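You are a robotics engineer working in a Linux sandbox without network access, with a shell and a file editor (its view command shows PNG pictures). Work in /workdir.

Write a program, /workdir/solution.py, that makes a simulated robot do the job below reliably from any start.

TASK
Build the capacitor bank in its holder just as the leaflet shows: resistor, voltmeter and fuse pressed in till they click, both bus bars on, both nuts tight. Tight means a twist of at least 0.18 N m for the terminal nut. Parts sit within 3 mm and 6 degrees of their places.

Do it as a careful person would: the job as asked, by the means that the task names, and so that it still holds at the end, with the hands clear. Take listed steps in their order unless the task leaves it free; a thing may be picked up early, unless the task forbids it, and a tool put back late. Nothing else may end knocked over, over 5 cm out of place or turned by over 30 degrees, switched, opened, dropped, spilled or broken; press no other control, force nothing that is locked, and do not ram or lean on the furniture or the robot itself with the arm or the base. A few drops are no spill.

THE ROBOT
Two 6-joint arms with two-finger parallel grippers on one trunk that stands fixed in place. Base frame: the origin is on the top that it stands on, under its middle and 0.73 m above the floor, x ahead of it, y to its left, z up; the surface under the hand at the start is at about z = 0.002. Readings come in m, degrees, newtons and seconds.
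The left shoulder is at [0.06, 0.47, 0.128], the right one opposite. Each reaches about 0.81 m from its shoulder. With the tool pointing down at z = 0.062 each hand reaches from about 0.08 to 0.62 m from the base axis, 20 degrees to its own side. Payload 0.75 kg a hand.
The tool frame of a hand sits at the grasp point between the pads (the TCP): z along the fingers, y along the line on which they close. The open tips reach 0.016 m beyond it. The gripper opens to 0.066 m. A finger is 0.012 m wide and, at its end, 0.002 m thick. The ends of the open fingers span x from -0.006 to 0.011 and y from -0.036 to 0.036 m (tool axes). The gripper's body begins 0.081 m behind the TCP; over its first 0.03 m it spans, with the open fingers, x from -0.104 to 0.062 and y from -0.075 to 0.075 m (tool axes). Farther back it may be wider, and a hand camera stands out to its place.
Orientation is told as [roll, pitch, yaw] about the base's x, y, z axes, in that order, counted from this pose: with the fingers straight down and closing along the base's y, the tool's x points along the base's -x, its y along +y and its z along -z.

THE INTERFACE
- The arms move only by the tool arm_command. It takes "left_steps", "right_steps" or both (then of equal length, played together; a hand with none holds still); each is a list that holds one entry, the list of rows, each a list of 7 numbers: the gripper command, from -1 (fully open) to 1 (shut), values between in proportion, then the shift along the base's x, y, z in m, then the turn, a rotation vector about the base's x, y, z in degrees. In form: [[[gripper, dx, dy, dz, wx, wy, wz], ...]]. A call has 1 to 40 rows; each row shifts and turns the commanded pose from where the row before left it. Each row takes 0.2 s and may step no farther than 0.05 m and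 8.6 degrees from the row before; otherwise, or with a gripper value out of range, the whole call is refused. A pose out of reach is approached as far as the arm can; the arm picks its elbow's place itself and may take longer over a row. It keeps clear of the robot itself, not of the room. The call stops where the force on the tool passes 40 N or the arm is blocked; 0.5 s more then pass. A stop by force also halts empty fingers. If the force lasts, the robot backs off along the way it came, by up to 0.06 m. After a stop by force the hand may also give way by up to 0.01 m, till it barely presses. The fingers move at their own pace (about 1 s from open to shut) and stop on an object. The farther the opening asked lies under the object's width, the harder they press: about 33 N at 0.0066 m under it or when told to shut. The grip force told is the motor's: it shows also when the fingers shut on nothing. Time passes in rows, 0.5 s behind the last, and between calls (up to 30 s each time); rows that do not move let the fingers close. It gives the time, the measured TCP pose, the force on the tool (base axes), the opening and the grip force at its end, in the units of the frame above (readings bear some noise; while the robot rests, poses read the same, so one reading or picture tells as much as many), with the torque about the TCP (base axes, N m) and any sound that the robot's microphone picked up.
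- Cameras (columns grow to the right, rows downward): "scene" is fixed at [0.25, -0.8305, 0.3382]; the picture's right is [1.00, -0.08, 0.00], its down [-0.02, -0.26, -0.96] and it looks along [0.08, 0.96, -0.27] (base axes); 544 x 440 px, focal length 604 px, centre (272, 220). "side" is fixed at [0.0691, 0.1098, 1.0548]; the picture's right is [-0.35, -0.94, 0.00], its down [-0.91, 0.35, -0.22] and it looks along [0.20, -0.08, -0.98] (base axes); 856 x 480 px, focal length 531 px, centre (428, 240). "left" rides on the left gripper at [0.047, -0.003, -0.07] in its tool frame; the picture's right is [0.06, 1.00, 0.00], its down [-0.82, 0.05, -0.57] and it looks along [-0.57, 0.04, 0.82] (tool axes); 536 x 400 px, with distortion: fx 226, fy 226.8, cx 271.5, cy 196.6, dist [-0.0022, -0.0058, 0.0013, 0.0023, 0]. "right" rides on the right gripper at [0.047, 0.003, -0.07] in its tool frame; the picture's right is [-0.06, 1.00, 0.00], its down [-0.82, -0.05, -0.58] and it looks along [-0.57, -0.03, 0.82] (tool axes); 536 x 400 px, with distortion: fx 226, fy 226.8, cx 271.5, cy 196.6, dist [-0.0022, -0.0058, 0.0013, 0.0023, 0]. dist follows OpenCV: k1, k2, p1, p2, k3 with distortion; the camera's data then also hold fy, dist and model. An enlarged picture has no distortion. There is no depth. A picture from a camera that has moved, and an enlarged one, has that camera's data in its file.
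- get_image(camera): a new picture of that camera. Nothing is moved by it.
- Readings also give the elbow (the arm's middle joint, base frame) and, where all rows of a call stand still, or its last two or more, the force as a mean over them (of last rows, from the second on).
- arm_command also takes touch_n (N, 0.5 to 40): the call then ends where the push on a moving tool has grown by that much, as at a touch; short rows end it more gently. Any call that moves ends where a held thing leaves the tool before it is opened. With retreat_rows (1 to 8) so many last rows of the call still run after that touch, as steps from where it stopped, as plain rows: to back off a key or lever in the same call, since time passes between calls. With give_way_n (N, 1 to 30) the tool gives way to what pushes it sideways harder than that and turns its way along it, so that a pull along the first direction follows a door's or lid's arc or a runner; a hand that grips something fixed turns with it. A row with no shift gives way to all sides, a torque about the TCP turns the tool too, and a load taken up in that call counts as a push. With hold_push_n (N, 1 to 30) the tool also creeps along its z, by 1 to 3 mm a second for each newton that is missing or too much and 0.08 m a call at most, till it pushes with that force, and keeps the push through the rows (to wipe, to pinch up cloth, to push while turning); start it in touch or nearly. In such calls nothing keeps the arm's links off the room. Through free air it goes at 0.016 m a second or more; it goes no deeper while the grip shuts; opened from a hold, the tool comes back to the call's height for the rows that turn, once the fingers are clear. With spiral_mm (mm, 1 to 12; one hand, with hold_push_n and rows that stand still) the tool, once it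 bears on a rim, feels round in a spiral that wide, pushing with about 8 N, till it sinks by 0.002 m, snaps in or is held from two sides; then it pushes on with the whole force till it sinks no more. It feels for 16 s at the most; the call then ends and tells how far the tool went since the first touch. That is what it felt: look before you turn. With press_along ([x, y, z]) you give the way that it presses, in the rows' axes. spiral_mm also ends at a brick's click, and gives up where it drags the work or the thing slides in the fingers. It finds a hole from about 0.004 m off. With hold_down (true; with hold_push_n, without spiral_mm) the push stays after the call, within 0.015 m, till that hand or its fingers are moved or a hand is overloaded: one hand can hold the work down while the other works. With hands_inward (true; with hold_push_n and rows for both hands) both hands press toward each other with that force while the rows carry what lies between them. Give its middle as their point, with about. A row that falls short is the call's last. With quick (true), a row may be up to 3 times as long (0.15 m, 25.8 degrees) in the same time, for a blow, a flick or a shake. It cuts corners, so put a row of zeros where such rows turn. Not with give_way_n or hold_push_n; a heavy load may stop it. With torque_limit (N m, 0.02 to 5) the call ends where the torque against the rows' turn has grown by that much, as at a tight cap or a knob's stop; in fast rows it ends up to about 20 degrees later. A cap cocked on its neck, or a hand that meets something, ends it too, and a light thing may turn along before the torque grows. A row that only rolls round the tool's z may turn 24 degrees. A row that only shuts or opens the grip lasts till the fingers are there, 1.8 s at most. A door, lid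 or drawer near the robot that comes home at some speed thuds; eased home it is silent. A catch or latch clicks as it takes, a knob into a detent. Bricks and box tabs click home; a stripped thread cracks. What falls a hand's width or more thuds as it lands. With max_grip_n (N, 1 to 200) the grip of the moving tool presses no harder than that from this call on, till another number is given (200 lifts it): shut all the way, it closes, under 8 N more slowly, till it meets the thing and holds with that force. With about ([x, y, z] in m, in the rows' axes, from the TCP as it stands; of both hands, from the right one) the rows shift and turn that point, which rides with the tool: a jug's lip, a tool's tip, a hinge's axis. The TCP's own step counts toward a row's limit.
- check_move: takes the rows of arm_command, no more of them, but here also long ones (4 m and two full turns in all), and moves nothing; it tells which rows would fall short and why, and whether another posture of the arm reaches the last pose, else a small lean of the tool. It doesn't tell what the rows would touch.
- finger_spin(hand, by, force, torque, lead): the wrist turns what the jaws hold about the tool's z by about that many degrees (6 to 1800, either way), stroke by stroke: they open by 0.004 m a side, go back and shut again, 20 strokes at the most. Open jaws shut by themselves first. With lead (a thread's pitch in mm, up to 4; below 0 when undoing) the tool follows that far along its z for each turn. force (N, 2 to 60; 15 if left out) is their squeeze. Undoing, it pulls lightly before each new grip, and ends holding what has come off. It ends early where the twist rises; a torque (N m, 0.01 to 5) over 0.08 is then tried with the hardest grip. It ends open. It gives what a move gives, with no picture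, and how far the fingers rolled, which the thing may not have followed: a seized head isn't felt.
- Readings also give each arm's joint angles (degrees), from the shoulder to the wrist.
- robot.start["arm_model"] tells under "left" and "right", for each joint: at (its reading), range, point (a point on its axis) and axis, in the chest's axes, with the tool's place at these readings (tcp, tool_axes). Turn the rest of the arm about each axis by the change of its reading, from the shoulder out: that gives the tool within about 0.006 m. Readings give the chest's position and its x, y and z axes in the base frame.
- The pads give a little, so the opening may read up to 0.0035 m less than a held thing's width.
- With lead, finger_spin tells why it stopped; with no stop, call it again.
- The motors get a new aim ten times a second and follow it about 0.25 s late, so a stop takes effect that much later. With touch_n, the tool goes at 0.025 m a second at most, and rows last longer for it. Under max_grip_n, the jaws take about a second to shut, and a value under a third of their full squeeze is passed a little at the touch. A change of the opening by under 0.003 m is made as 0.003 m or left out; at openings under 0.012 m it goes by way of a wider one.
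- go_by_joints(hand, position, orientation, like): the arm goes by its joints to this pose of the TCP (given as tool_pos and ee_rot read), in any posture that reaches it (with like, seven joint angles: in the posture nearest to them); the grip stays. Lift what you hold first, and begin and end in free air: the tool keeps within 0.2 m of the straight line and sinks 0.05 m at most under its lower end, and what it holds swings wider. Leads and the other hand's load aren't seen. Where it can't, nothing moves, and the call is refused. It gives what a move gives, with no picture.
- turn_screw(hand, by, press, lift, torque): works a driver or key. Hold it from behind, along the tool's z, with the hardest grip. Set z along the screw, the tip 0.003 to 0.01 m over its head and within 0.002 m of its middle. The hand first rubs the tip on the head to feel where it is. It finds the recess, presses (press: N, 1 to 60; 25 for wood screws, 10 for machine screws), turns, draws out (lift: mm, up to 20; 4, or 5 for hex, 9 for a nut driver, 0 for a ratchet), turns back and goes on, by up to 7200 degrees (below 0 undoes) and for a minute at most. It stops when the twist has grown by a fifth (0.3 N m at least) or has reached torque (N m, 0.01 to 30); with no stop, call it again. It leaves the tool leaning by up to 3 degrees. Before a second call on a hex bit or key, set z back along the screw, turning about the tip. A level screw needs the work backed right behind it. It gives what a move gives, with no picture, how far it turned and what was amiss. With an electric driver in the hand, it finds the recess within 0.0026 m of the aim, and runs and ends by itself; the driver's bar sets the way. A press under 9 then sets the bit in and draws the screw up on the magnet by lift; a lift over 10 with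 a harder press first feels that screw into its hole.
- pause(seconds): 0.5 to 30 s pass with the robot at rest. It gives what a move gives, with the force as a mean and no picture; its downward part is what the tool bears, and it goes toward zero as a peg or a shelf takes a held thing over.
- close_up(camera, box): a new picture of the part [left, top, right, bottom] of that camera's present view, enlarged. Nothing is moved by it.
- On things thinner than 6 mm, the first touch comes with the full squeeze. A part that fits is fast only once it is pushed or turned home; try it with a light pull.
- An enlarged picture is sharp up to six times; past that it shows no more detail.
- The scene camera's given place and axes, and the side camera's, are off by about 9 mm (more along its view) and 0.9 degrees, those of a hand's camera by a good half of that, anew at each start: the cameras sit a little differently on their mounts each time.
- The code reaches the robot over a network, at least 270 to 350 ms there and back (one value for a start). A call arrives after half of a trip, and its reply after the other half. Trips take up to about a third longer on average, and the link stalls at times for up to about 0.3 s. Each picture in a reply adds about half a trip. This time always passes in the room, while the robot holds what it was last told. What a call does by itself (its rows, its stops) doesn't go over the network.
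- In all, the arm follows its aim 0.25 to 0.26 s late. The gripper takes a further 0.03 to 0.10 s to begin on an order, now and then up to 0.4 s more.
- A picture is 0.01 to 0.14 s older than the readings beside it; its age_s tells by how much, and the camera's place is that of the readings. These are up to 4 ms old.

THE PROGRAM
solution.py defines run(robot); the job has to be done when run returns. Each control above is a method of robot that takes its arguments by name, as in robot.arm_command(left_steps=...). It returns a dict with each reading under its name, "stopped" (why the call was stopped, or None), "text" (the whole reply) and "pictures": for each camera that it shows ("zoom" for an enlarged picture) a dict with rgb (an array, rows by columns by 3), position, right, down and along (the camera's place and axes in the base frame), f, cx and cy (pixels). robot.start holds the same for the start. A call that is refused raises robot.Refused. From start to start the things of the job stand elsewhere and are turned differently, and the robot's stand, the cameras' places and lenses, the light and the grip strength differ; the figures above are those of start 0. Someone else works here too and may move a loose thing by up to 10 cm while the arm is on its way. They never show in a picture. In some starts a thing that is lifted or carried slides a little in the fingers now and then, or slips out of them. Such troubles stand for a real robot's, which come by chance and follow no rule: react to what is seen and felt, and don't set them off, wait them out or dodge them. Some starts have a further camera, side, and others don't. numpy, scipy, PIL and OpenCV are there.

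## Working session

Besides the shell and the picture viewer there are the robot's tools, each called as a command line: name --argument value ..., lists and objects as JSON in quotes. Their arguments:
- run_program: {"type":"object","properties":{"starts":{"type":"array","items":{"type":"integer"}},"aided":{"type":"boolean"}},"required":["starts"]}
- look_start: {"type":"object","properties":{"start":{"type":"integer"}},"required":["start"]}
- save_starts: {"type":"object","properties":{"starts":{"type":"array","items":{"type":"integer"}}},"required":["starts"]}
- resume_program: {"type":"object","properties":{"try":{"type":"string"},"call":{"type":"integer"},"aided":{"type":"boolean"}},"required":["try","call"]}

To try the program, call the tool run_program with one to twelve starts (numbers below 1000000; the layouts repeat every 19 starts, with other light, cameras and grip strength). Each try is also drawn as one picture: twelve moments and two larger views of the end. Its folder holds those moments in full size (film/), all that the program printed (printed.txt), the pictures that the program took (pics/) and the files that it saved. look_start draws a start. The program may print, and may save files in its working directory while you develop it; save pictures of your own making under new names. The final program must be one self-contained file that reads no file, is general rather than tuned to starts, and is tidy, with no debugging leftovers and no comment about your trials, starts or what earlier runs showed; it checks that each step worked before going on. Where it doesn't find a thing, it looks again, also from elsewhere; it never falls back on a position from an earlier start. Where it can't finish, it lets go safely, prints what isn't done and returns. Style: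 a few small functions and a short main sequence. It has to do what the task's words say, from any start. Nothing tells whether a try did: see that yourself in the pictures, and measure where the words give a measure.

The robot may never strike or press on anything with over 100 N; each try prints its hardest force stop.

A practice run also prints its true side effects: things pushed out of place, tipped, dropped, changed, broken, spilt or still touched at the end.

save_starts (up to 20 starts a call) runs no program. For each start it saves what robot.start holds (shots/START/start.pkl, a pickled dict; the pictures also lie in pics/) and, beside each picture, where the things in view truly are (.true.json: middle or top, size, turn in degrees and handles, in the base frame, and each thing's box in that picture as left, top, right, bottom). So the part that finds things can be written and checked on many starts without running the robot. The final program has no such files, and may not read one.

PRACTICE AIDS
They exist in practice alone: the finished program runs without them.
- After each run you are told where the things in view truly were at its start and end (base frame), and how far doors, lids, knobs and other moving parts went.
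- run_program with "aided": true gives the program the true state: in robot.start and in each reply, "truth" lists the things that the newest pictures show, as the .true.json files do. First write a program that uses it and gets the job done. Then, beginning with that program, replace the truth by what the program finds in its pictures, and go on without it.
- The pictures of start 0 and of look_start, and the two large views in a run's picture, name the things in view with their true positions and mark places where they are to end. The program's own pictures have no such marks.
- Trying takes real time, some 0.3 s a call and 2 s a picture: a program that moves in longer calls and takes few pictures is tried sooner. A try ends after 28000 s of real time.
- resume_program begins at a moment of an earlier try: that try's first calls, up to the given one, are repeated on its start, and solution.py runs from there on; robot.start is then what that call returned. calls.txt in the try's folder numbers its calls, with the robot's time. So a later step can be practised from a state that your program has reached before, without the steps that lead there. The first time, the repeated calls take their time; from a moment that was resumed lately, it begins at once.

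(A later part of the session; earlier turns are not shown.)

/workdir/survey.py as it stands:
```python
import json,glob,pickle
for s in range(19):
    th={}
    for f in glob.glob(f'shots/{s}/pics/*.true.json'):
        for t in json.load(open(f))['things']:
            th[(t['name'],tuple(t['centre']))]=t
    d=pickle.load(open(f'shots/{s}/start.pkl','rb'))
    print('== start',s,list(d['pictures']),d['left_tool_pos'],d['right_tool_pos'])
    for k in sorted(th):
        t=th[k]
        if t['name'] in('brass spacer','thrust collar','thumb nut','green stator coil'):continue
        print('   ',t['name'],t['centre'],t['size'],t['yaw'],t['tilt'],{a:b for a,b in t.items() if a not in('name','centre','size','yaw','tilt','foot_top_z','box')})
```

```bash
cd /workdir; python3 -c "
import cv2,numpy as np,scipy,PIL
print(cv2.__version__,np.__version__,scipy.__version__,PIL.__version__)
for cam in ['side','scene']:
  ims=[cv2.imread(f'shots/{s}/pics/000_{cam}.png') for s in range(19)]
  print([i.shape for i in ims])
  for k in range(0,19,6):
    sub=[cv2.resize(i,(760,int(760*i.shape[0]/i.shape[1]))) for i in ims[k:k+6]]
    h=max(i.shape[0] for i in sub)
    sub=[np.pad(i,((0,h-i.shape[0]),(0,0),(0,0))) for i in sub]
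    while len(sub)<6: sub.append(sub[0]*0)
    cv2.imwrite(f'pics/m_{cam}_{k}.png',np.vstack([np.hstack(sub[j:j+2]) for j in (0,2,4)]))
"; python3 -c "
import importlib
for m in ['torch','sklearn','skimage','numba','matplotlib','mujoco','jax']:
    try: importlib.import_module(m); print(m,'yes')
    except Exception as e: print(m,'no')
"; which gcc g++ cc
```

```text
4.12.0 2.3.5 1.16.1 12.3.0
[(480, 856, 3), (480, 856, 3), (480, 856, 3), (480, 856, 3), (480, 856, 3), (480, 856, 3), (480, 856, 3), (480, 856, 3), (480, 856, 3), (480, 856, 3), (480, 856, 3), (480, 856, 3), (480, 856, 3), (480, 856, 3), (480, 856, 3), (480, 856, 3), (480, 856, 3), (480, 856, 3), (480, 856, 3)]
[(440, 544, 3), (440, 544, 3), (440, 544, 3), (440, 544, 3), (440, 544, 3), (440, 544, 3), (440, 544, 3), (440, 544, 3), (440, 544, 3), (440, 544, 3), (440, 544, 3), (440, 544, 3), (440, 544, 3), (440, 544, 3), (440, 544, 3), (440, 544, 3), (440, 544, 3), (440, 544, 3), (440, 544, 3)]
torch no
sklearn no
skimage no
numba no
matplotlib no
mujoco yes
jax nowhich: no gcc in (/usr/local/sbin:/usr/local/bin:/usr/sbin:/usr/bin:/sbin:/bin)
which: no g++ in (/usr/local/sbin:/usr/local/bin:/usr/sbin:/usr/bin:/sbin:/bin)
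which: no cc in (/usr/local/sbin:/usr/local/bin:/usr/sbin:/usr/bin:/sbin:/bin)
```

View /workdir/pics/m_side_0.png

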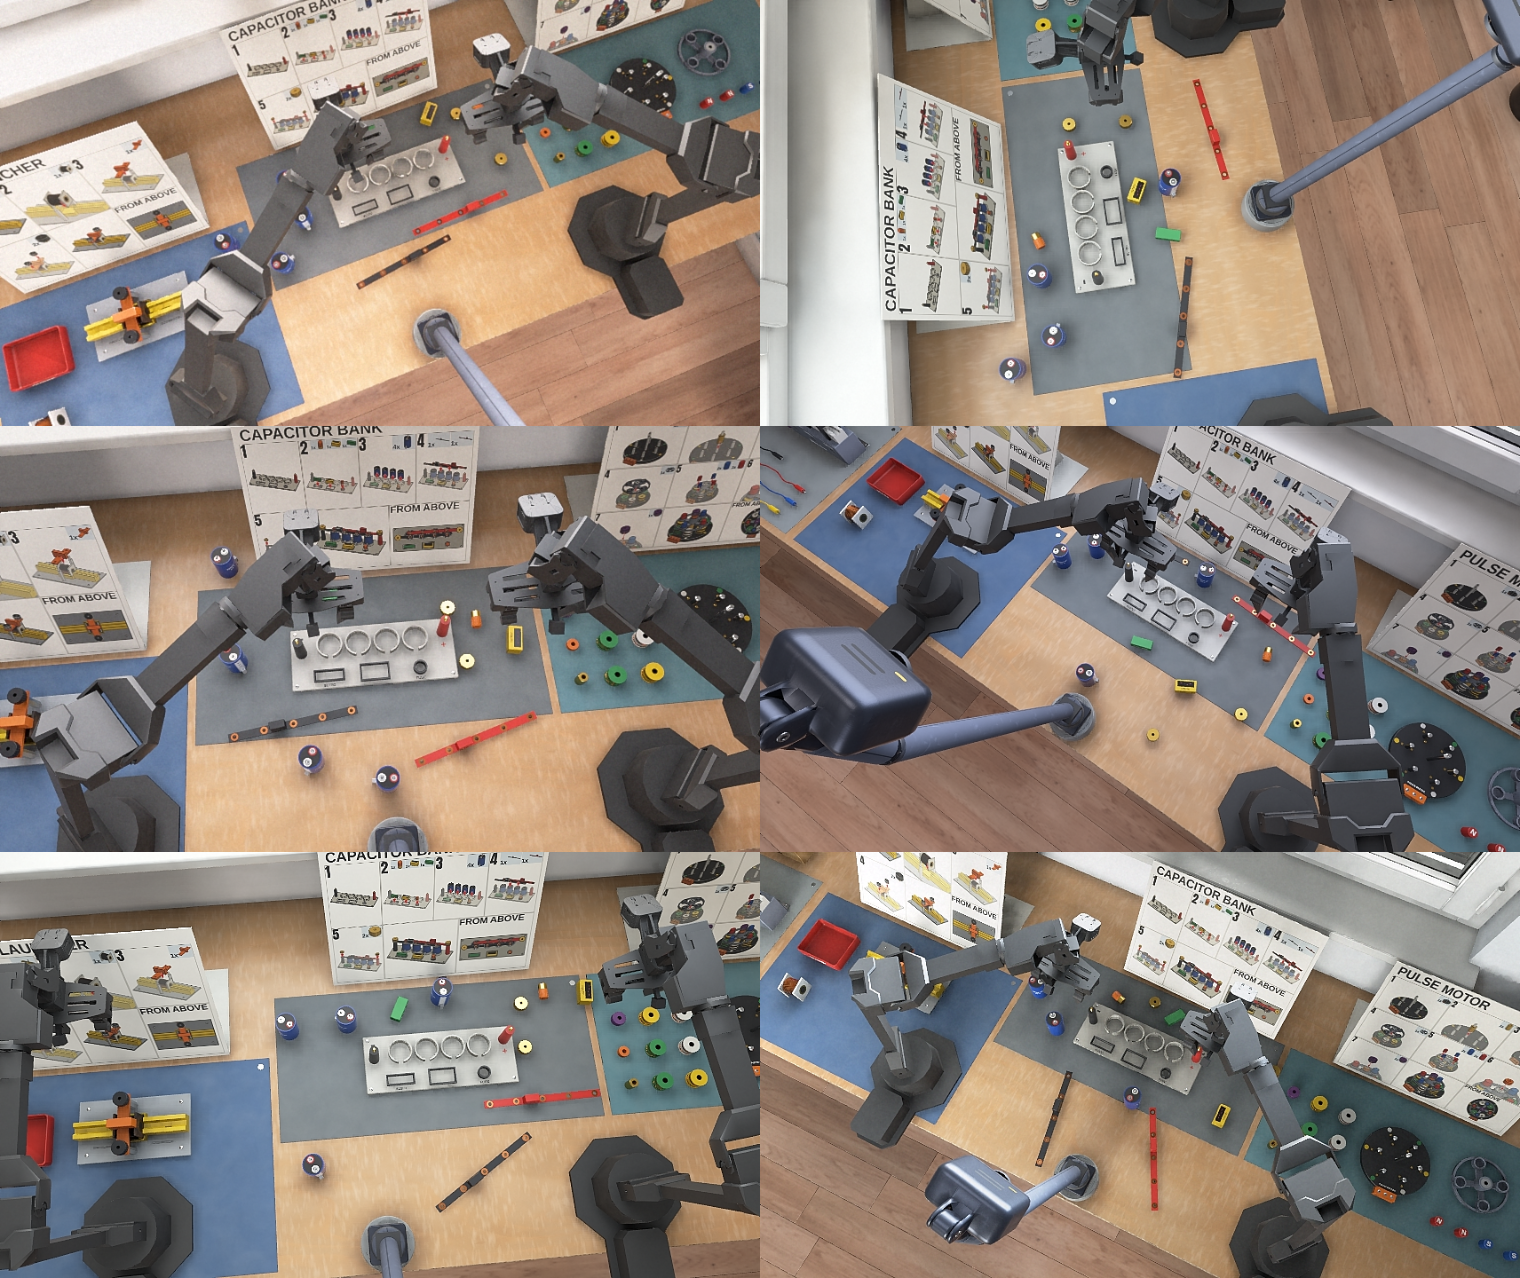

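View /workdir/pics/m_side_6.png

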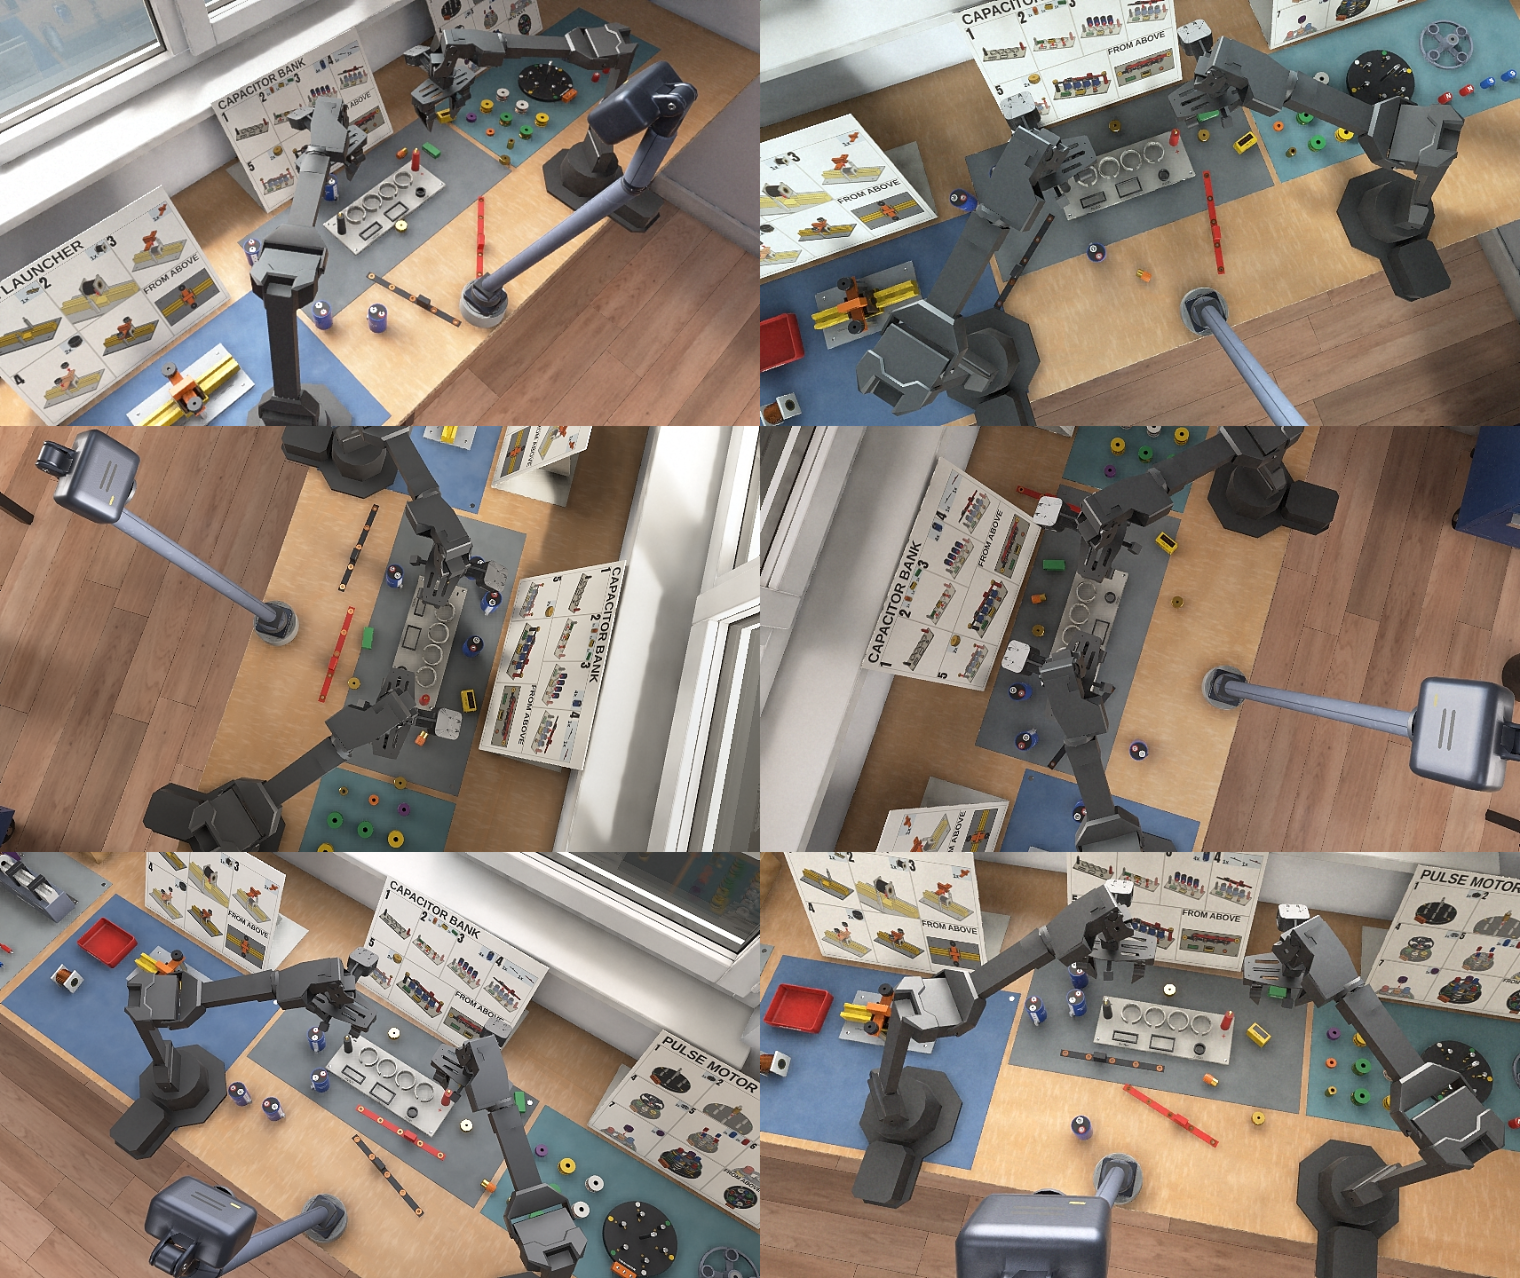

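View /workdir/pics/m_scene_0.png

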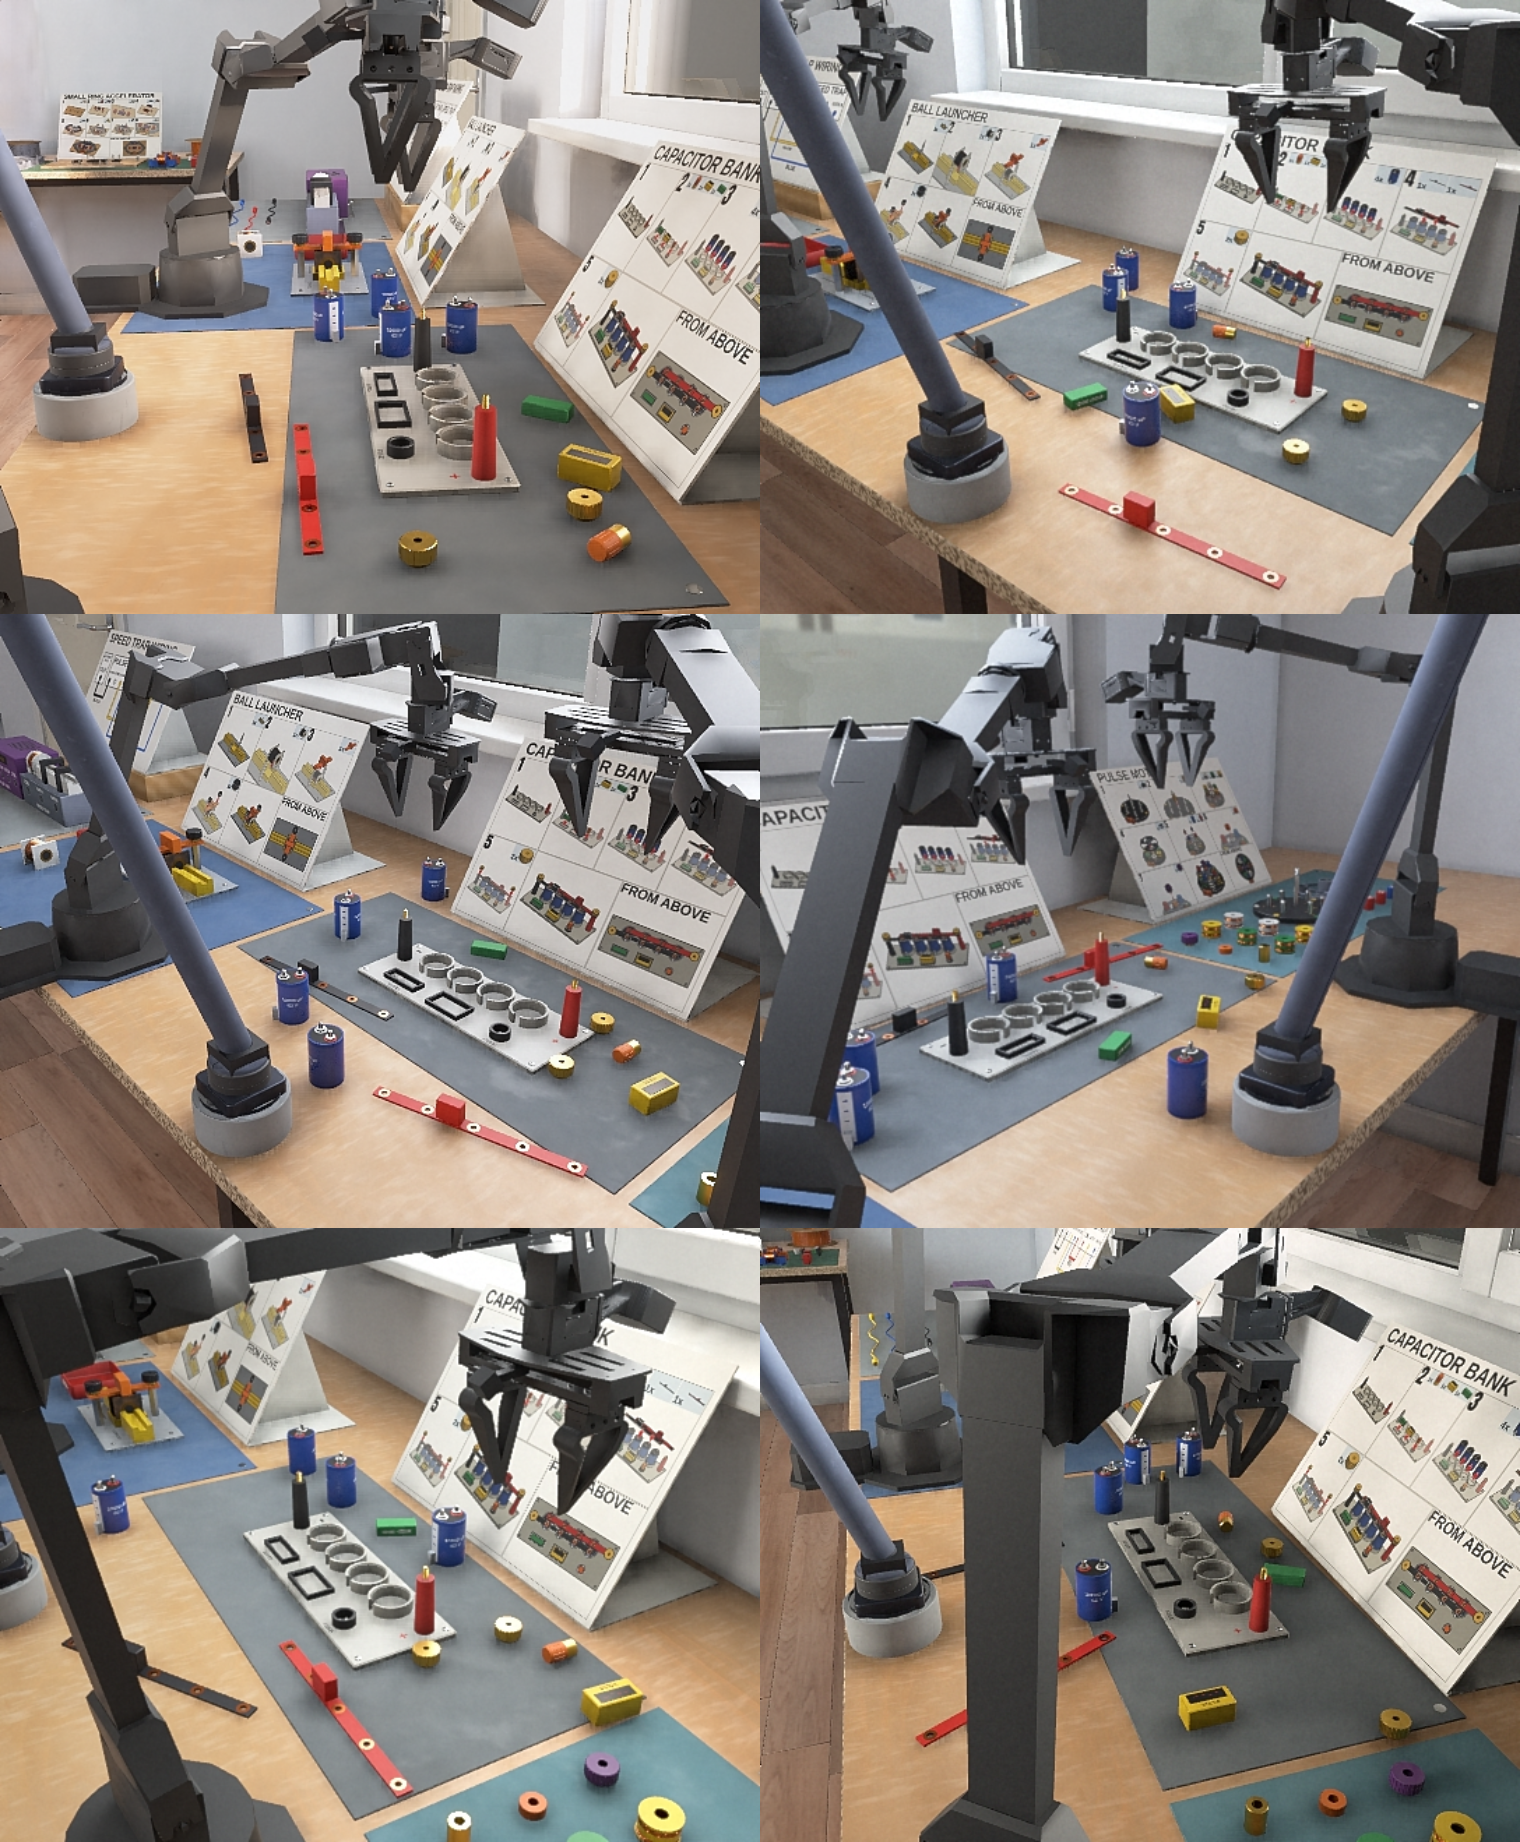

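```bash
cd /workdir; cat > solution.py <<'E'
import numpy as np
from PIL import Image
def run(robot):
    print(robot.start.get('truth'))
    print([a for a in dir(robot) if not a.startswith('_')])
    r=robot.close_up(camera='side',box=[310,0,590,150])
    print(r['text']); print({k:v for k,v in r['pictures']['zoom'].items() if k!='rgb'}, r['pictures']['zoom']['rgb'].shape)
    r=robot.close_up(camera='side',box=[380,20,500,90])
    r=robot.close_up(camera='side',box=[480,20,600,90])
    r=robot.close_up(camera='side',box=[380,80,500,150])
    r=robot.close_up(camera='side',box=[480,70,600,140])
    r=robot.close_up(camera='side',box=[400,180,600,290])
    print(r['text']); print({k:v for k,v in r['pictures']['zoom'].items() if k!='rgb'}, r['pictures']['zoom']['rgb'].shape)
    r=robot.get_image(camera='left')
    print(r['text']); print(r.keys())
E
```

```text
(no output)
```

run_program --starts '[4]' --aided true

```text
start 4: the program ran to its end; ended at 3 s after 7 calls; force stops 0; side effects: none; picture: runs/003_start4/film.png
truly, at the start (base frame, m): can capacitor middle [0.484, -0.155, 0.037], turned -89.0 degrees; can capacitor middle [0.445, 0.048, 0.037], turned 150.0 degrees; can capacitor middle [0.44, 0.168, 0.037], turned 146.0 degrees; can capacitor middle [0.152, 0.126, 0.035], turned -65.0 degrees; red bus bar middle [0.252, -0.338, 0.016], turned 91.0 degrees; black bus bar middle [0.118, -0.202, 0.014], turned 123.0 degrees; terminal nut middle [0.455, -0.321, 0.011], turned 178.0 degrees; terminal nut middle [0.36, -0.315, 0.011], turned -86.0 degrees; voltmeter middle [0.47, -0.46, 0.014], turned 173.0 degrees; bleed resistor middle [0.466, -0.066, 0.01], turned -26.0 degrees; fuse cartridge middle [0.48, -0.373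, 0.011], turned 177.0 degrees; leaflet middle [0.494, 0.5, 0.133], turned -90.0 degrees; clamp nut middle [0.306, 0.48, 0.074], turned -90.0 degrees; clamp bridge middle [0.26, 0.48, 0.072], turned -90.0 degrees; clamp nut middle [0.214, 0.48, 0.074], turned -90.0 degrees; burnt coil middle [0.26, 0.48, 0.035], turned -90.0 degrees
truly, at the end (base frame, m): can capacitor middle [0.484, -0.155, 0.037], turned -89.0 degrees; can capacitor middle [0.445, 0.048, 0.037], turned 150.0 degrees; can capacitor middle [0.44, 0.168, 0.037], turned 146.0 degrees; can capacitor middle [0.152, 0.126, 0.035], turned -65.0 degrees; red bus bar middle [0.252, -0.338, 0.016], turned 91.0 degrees; black bus bar middle [0.118, -0.202, 0.014], turned 123.0 degrees; terminal nut middle [0.455, -0.321, 0.011], turned 178.0 degrees; terminal nut middle [0.36, -0.315, 0.011], turned -86.0 degrees; voltmeter middle [0.47, -0.46, 0.014], turned 173.0 degrees; bleed resistor middle [0.466, -0.066, 0.01], turned -26.0 degrees; fuse cartridge middle [0.48, -0.373, 0.011], turned 177.0 degrees; leaflet middle [0.494, 0.5, 0.133], turned -90.0 degrees; clamp nut middle [0.306, 0.48, 0.074], turned -90.0 degrees; clamp bridge middle [0.26, 0.48, 0.072], turned -90.0 degrees; clamp nut middle [0.214, 0.48, 0.074], turned -90.0 degrees; burnt coil middle [0.26, 0.48, 0.035], turned -90.0 degrees
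e': [0.152, 0.126, 0.035], 'size': [0.04, 0.046, 0.07], 'yaw': -65.0, 'tilt': 0, 'foot_top_z': [0.0, 0.071]}, {'name': 'red bus bar', 'centre': [0.252, -0.338, 0.016], 'size': [0.238, 0.015, 0.027], 'yaw': 91.0, 'tilt': 0, 'foot_top_z': [0.002, 0.029]}, {'name': 'black bus bar', 'centre': [0.118, -0.202, 0.014], 'size': [0.238, 0.015, 0.027], 'yaw': 123.0, 'tilt': 0, 'foot_top_z': [0.0, 0.027]}, {'name': 'terminal nut', 'centre': [0.455, -0.321, 0.011], 'size': [0.027, 0.027, 0.018], 'yaw': 178.0, 'tilt': 0, 'foot_top_z': [0.002, 0.02]}, {'name': 'terminal nut', 'centre': [0.36, -0.315, 0.011], 'size': [0.027, 0.027, 0.018], 'yaw': -86.0, 'tilt': 0, 'foot_top_z': [0.002, 0.02]}, {'name': 'voltmeter', 'centre': [0.47, -0.46, 0.014], 'size': [0.048, 0.026, 0.024], 'yaw': 173.0, 'tilt': 0, 'foot_top_z': [0.002, 0.026]}, {'name': 'bleed resistor', 'centre': [0.466, -0.066, 0.01], 'size': [0.05, 0.015, 0.022], 'yaw': -26.0, 'tilt': 90, 'foot_top_z': [0.002, 0.017]}, {'name': 'fuse cartridge', 'centre': [0.48, -0.373, 0.011], 'size': [0.018, 0.018, 0.032], 'yaw': 177.0, 'tilt': 90, 'foot_top_z': [0.002, 0.02]}, {'name': 'leaflet', 'centre': [0.494, 0.5, 0.133], 'size': [0.42, 0.193, 0.265], 'yaw': -90.0, 'tilt': 0, 'foot_top_z': [0.0, 0.265]}, {'name': 'clamp nut', 'centre': [0.306, 0.48, 0.074], 'size': [0.027, 0.027, 0.018], 'yaw': -90.0, 'tilt': 0, 'foot_top_z': [0.065, 0.083]}, {'name': 'clamp bridge', 'centre': [0.26, 0.48, 0.072], 'size': [0.046, 0.116, 0.026], 'yaw': -90.0, 'tilt': 0, 'foot_top_z': [0.059, 0.085]}, {'name': 'clamp nut', 'centre': [0.214, 0.48, 0.074], 'size': [0.027, 0.027, 0.018], 'yaw': -90.0, 'tilt': 0, 'foot_top_z': [0.065, 0.083]}, {'name': 'burnt coil', 'centre': [0.26, 0.48, 0.035], 'size': [0.044, 0.046, 0.046], 'yaw': -90.0, 'tilt': 0, 'foot_top_z':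 [0.012, 0.058]}]
['Refused', 'start']
3.06 times; it has an f, cx and cy of its own
{'position': array([0.0523, 0.0206, 1.1563]), 'right': array([-0.0932, -0.9956,  0.    ]), 'down': array([-0.9644,  0.0903, -0.2486]), 'along': array([ 0.2476, -0.0232, -0.9686]), 'f': 2015.9, 'cx': 360.7, 'cy': 733.7, 'age_s': 0.112} (480, 856, 3)
4.28 times; it has an f, cx and cy of its own
{'position': array([0.0523, 0.0206, 1.1563]), 'right': array([-0.0932, -0.9956,  0.    ]), 'down': array([-0.9644,  0.0903, -0.2486]), 'along': array([ 0.2476, -0.0232, -0.9686]), 'f': 2822.2, 'cx': 119.8, 'cy': 261.4, 'age_s': 0.1} (480, 856, 3)
taken
dict_keys(['stopped', 'text', 'taken', 'truth', 'pictures'])
```

```bash
cd /workdir; ls runs/003_start4 runs/003_start4/pics; cat runs/003_start4/calls.txt
```

```text
runs/003_start4:
calls.txt
film
film.png
pics
printed.txt
solution.py

runs/003_start4/pics:
000_left.json
000_left.png
000_right.json
000_right.png
000_scene.json
000_scene.png
000_side.json
000_side.png
001_zoom.json
001_zoom.png
002_zoom.json
002_zoom.png
003_zoom.json
003_zoom.png
004_zoom.json
004_zoom.png
005_zoom.json
005_zoom.png
006_zoom.json
006_zoom.png
007_left.json
007_left.png
1 0.2 s close_up
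2 0.6 s close_up
3 1.1 s close_up
4 1.6 s close_up
5 2.0 s close_up
6 2.5 s close_up
7 3.0 s get_image
```

View /workdir/runs/003_start4/film.png

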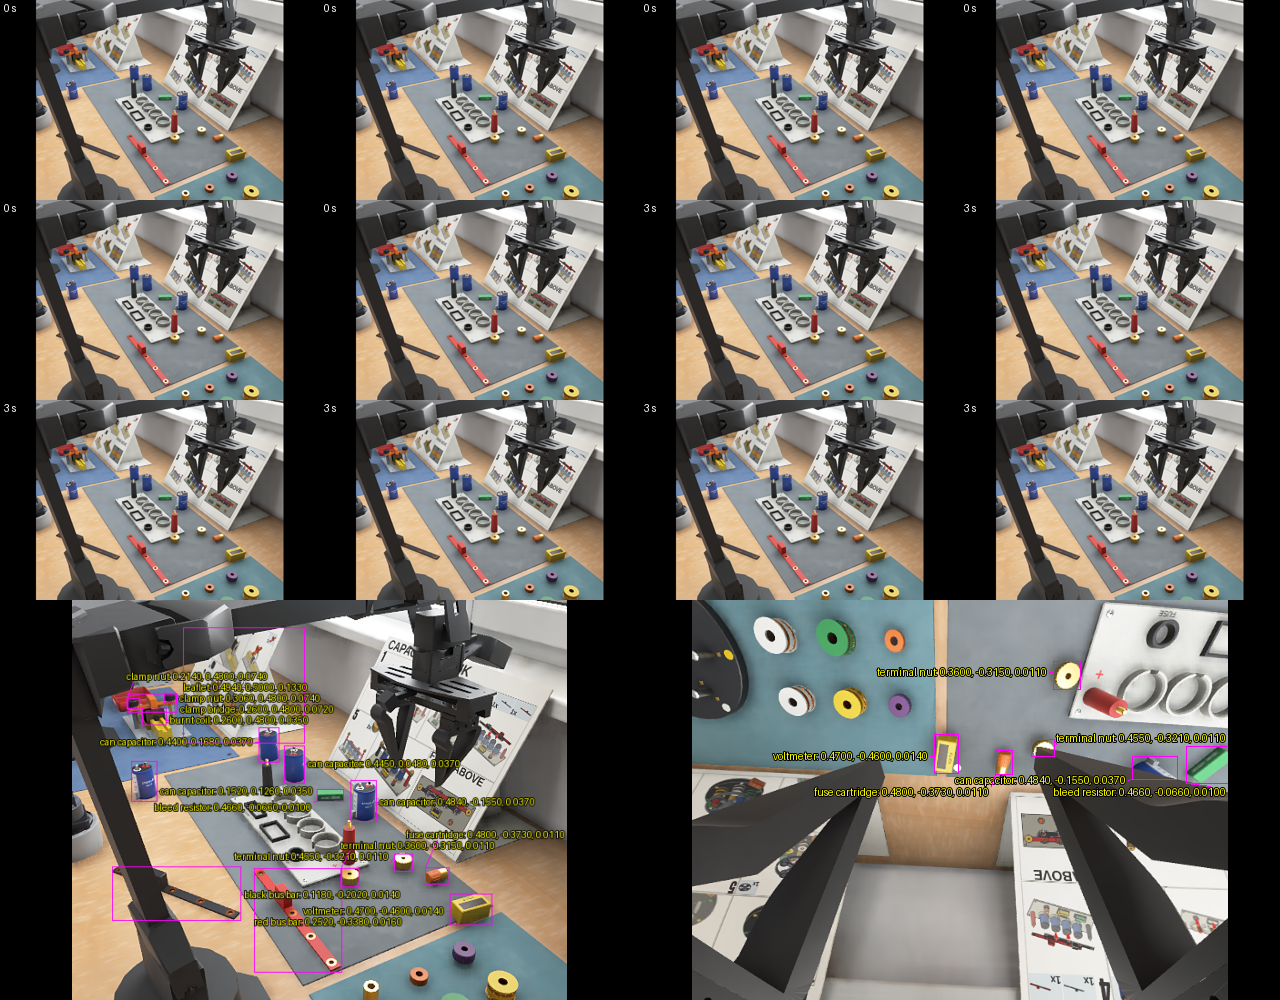

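```bash
cd /workdir; python3 -c "
import cv2,numpy as np
I=[cv2.imread(f'runs/003_start4/pics/00{i}_zoom.png') for i in range(1,7)]
cv2.imwrite('pics/a.png',np.vstack([np.hstack(I[j:j+2]) for j in (0,2,4)]))
"
```

```text
(no output)
```

View /workdir/pics/a.png

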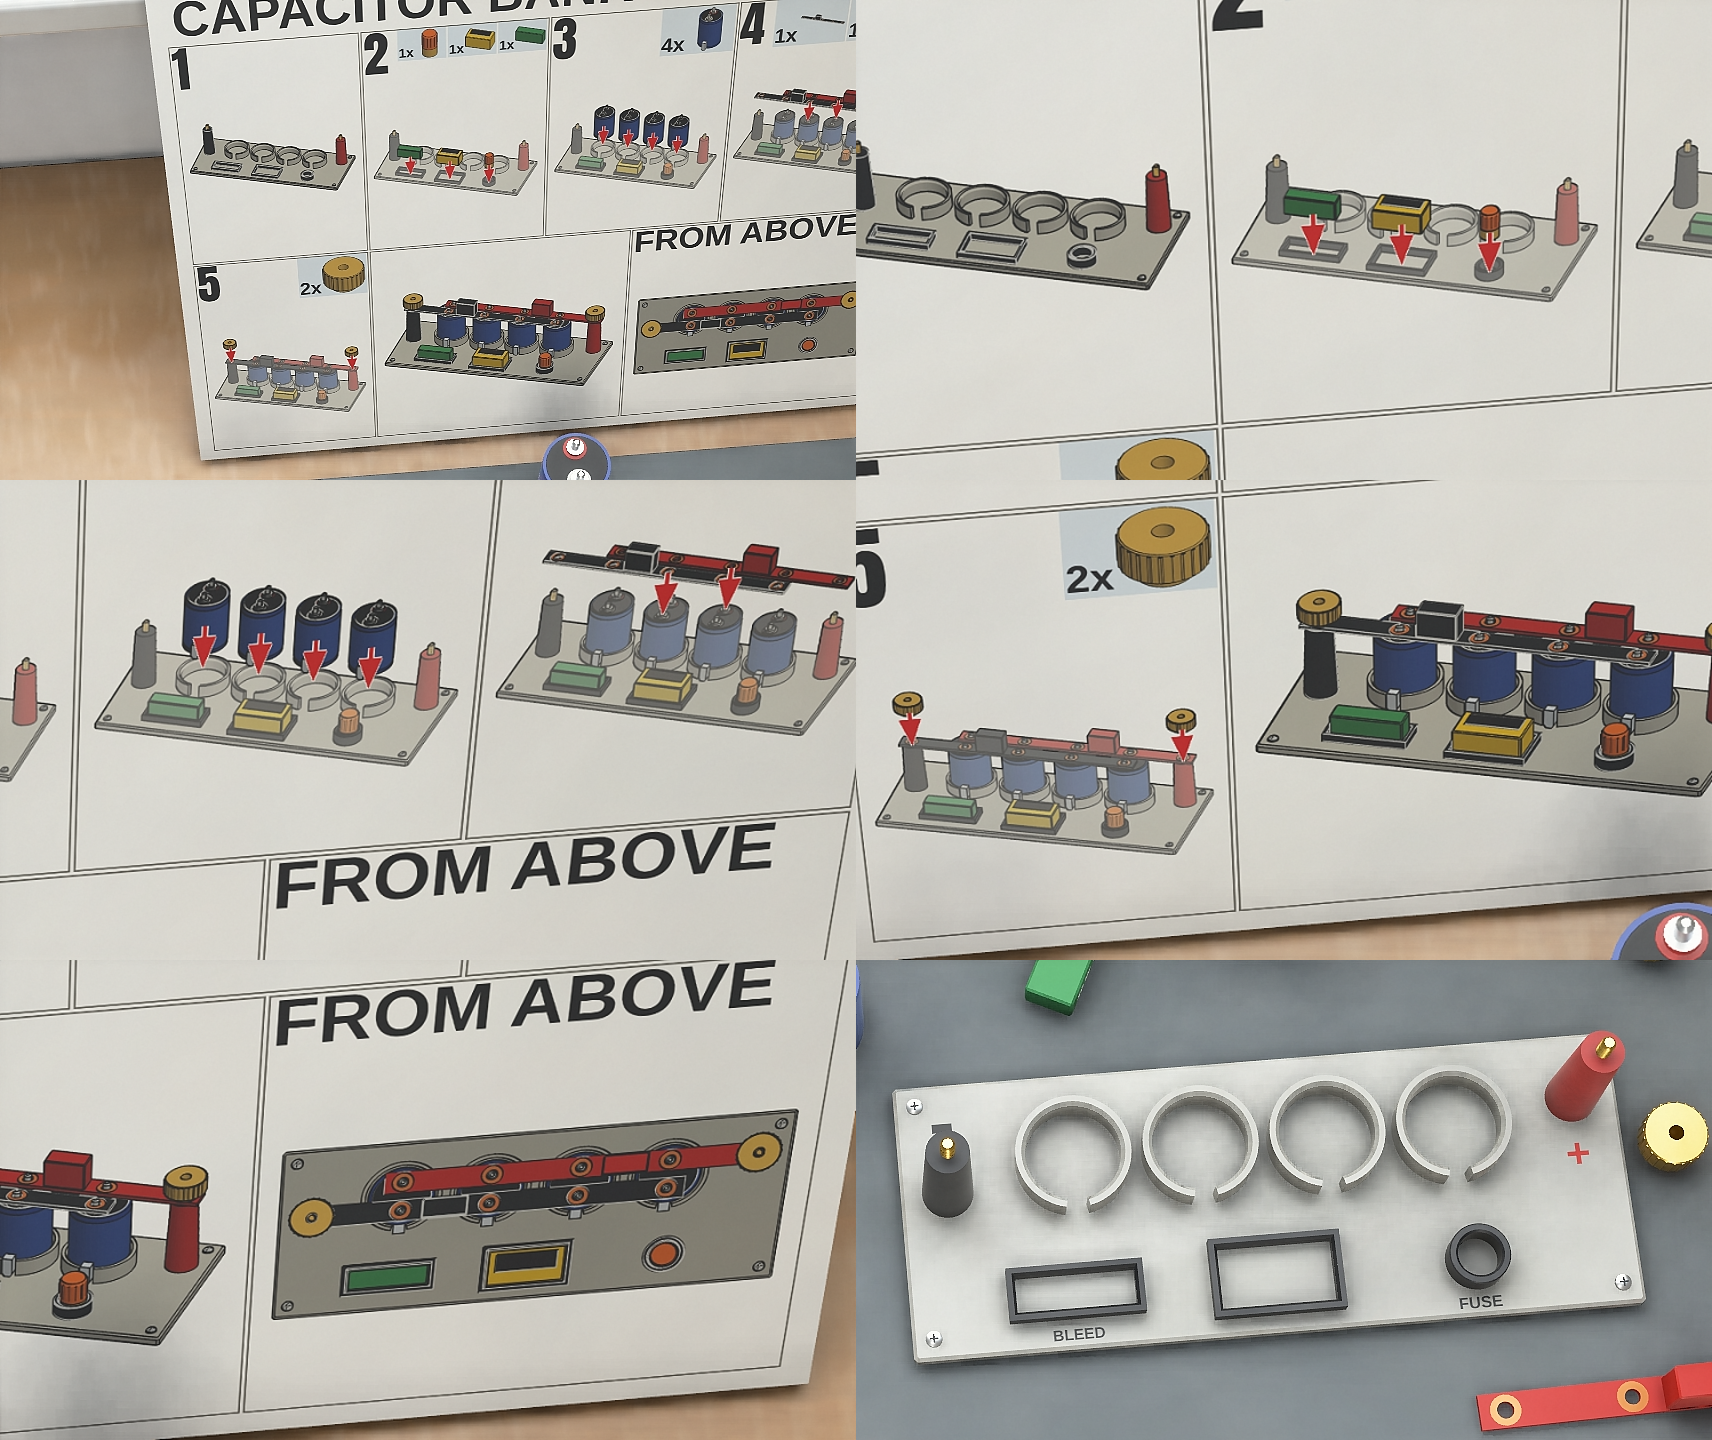

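```bash
cd /workdir; cat > solution.py <<'E'
import numpy as np, time, os, pickle
from scipy.spatial.transform import Rotation as Rot
def run(robot):
    print(os.getcwd(), os.path.exists('/workdir/survey.py'))
    def cmd(rows,**k):
        t=time.time()
        r=robot.arm_command(left_steps=[rows],**k)
        print(r['t'],r['left_tool_pos'],r['left_ee_rot'],r['left_contact_force'],r['left_joint angles'],r['stopped'],list(r.get('pictures',{})),round(time.time()-t,2))
        return r
    print(robot.start['left_tool_pos'])
    r=cmd([[-1,0,0,0,0,0,0]])
    print(r['text']); print(r.keys())
    r=cmd([[-1,0,0,0,0,0,0]])
    r=cmd([[-1,0,-0.03,-0.008,0,0,0]]*10)
    r=cmd([[-1,0,0,0,0,0,0]])
    for i in range(6): cmd([[-1,0.001,0,0,0,0,0]])
    for i in range(6): cmd([[-1,-0.001,0,0,0,0,0]])
    for i in range(6): cmd([[-1,0,0,0.001,0,0,0]])
    for i in range(6): cmd([[-1,0,0,-0.001,0,0,0]])
    for i in range(6): cmd([[-1,0,0.001,0,0,0,0]])
    for i in range(6): cmd([[-1,0,-0.001,0,0,0,0]])
    for i in range(4): cmd([[-1,0,0,0,0,0,0.5]])
    for i in range(4): cmd([[-1,0,0,0,0,0.5,0]])
    r=robot.pause(seconds=1); print(r['text'])
    r=robot.check_move(left_steps=[[[-1,0,-0.3,0,0,0,0]]]); print(r)
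    r=robot.go_by_joints(hand='left',position=[0.3,0.1,0.15],orientation=[0,0,-60]); print(r['text'])
    r=cmd([[-1,0,0,0,0,0,0]])
    r=robot.close_up(camera='left',box=[0,0,536,400]); print(r['text'],{k:v for k,v in r['pictures']['zoom'].items() if k!='rgb'}, r['pictures']['zoom']['rgb'].shape)
    r=robot.close_up(camera='left',box=[134,50,402,250]); print(r['text'],{k:v for k,v in r['pictures']['zoom'].items() if k!='rgb'}, r['pictures']['zoom']['rgb'].shape)
    r=robot.get_image(camera='left');print({k:v for k,v in r['pictures']['left'].items() if k!='rgb'})
E
```

```text
(no output)
```

run_program --starts '[4]'

```text
start 4: the program ran to its end; ended at 57 s after 55 calls; force stops 0; side effects: none; picture: runs/004_start4/film.png
truly, at the start (base frame, m): can capacitor middle [0.484, -0.155, 0.037], turned -89.0 degrees; can capacitor middle [0.445, 0.048, 0.037], turned 150.0 degrees; can capacitor middle [0.44, 0.168, 0.037], turned 146.0 degrees; can capacitor middle [0.152, 0.126, 0.035], turned -65.0 degrees; red bus bar middle [0.252, -0.338, 0.016], turned 91.0 degrees; black bus bar middle [0.118, -0.202, 0.014], turned 123.0 degrees; terminal nut middle [0.455, -0.321, 0.011], turned 178.0 degrees; terminal nut middle [0.36, -0.315, 0.011], turned -86.0 degrees; voltmeter middle [0.47, -0.46, 0.014], turned 173.0 degrees; bleed resistor middle [0.466, -0.066, 0.01], turned -26.0 degrees; fuse cartridge middle [0.48, -0.373, 0.011], turned 177.0 degrees; leaflet middle [0.494, 0.5, 0.133], turned -90.0 degrees; clamp nut middle [0.306, 0.48, 0.074], turned -90.0 degrees; clamp bridge middle [0.26, 0.48, 0.072], turned -90.0 degrees; clamp nut middle [0.214, 0.48, 0.074], turned -90.0 degrees; burnt coil middle [0.26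, 0.48, 0.035], turned -90.0 degrees
truly, at the end (base frame, m): can capacitor middle [0.484, -0.155, 0.037], turned -89.0 degrees; can capacitor middle [0.445, 0.048, 0.037], turned 150.0 degrees; can capacitor middle [0.44, 0.168, 0.037], turned 146.0 degrees; can capacitor middle [0.152, 0.126, 0.035], turned -65.0 degrees; red bus bar middle [0.252, -0.338, 0.016], turned 91.0 degrees; black bus bar middle [0.118, -0.202, 0.014], turned 123.0 degrees; terminal nut middle [0.455, -0.321, 0.011], turned 178.0 degrees; terminal nut middle [0.36, -0.315, 0.011], turned -86.0 degrees; voltmeter middle [0.47, -0.46, 0.014], turned 173.0 degrees; bleed resistor middle [0.466, -0.066, 0.01], turned -26.0 degrees; fuse cartridge middle [0.48, -0.373, 0.011], turned 177.0 degrees; thumb nut middle [0.405, -0.52, 0.011], turned -90.0 degrees; thrust collar middle [0.335, -0.52, 0.007], turned -90.0 degrees; brass spacer middle [0.265, -0.52, 0.015], turned -90.0 degrees; yellow stator coil middle [0.405, -0.585, 0.013], turned 60.0 degrees; green stator coil middle [0.335, -0.585, 0.013], turned -40.0 degrees
3898]
right_tool_pos: [0.378, -0.4349, 0.2495]
right_ee_rot: [-0.1, 0.5, -0.3]
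right_contact_force: [0.4, 0.5, -0.2]
right_mean force: [0.41, 0.48, 0.07]
right_moment: [0.06, 0.05, 0.01]
right_grip_width: 0.0659
right_finger_force: 0.1
right_joint angles: [6.3, -7.1, 0.0, 94.0, 0.0, 93.6, 6.5]
right_elbow: [0.0821, -0.468, 0.4329]
chest position: [-0.0, -0.0002, 0.128]
chest axes: [[1.0, 0.0, 0.0], [0.0, 1.0, 0.0], [0.0, 0.0, 1.0]]
{'stopped': None, 'text': 'left hand would fall short: row 1 (row 1: the arm is stretched; short by 0.16 m and 0.0 degrees; no clear posture reaches the last pose from here)', 'left hand would fall short': 'row 1 (row 1: the arm is stretched; short by 0.16 m and 0.0 degrees; no clear posture reaches the last pose from here)', 'pictures': {}}
t: 54.0
left_tool_pos: [0.2994, 0.1001, 0.1374]
left_ee_rot: [-0.3, 1.9, -59.6]
left_contact_force: [6.5, -7.7, 1.0]
left_moment: [0.05, 0.13, 0.01]
left_grip_width: 0.0659
left_finger_force: 0.0
left_joint angles: [57.0, 18.7, 0.0, 82.1, 0.2, 81.2, -2.7]
left_elbow: [0.143, 0.3422, 0.3929]
right_tool_pos: [0.378, -0.4349, 0.2495]
right_ee_rot: [-0.1, 0.5, -0.3]
right_contact_force: [0.4, -0.8, -0.6]
right_moment: [0.04, 0.05, 0.0]
right_grip_width: 0.0659
right_finger_force: 0.0
right_joint angles: [6.3, -7.1, 0.0, 94.0, 0.0, 93.6, 6.5]
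right_elbow: [0.0821, -0.468, 0.4329]
chest position: [-0.0, -0.0002, 0.128]
chest axes: [[1.0, 0.0, 0.0], [0.0, 1.0, 0.0], [0.0, 0.0, 1.0]]
55.1 [0.2994, 0.1001, 0.1374] [-0.3, 1.9, -59.6] [4.6, -8.3, 0.5] [57.0, 18.7, 0.0, 82.1, 0.2, 81.2, -2.7] None [] 0.61
0.95 times; it has an f, cx and cy of its own {'position': array([0.2734, 0.1373, 0.2084]), 'right': array([ 0.8313,  0.5559, -0.002 ]), 'down': array([ 0.4664, -0.6955,  0.5467]), 'along': array([ 0.3025, -0.4553, -0.8374]), 'f': 213.9, 'cx': 272.4, 'cy': 195.5, 'age_s': 0.03} (396, 536, 3)
1.97 times; it has an f, cx and cy of its own {'position': array([0.2734, 0.1373, 0.2084]), 'right': array([ 0.8313,  0.5559, -0.0019]), 'down': array([ 0.4664, -0.6955,  0.5467]), 'along': array([ 0.3025, -0.4553, -0.8373]), 'f': 444.4, 'cx': 276.5, 'cy': 290.6, 'age_s': 0.024} (396, 536, 3)
{'position': array([0.2734, 0.1373, 0.2084]), 'right': array([ 0.8313,  0.5559, -0.0019]), 'down': array([ 0.4663, -0.6955,  0.5468]), 'along': array([ 0.3026, -0.4554, -0.8373]), 'f': 226.0, 'cx': 271.5, 'cy': 196.6, 'fy': 226.8, 'dist': array([-0.0022, -0.0058,  0.0013,  0.0023,  0.    ]), 'model': 'radial', 'age_s': 0.041}
```

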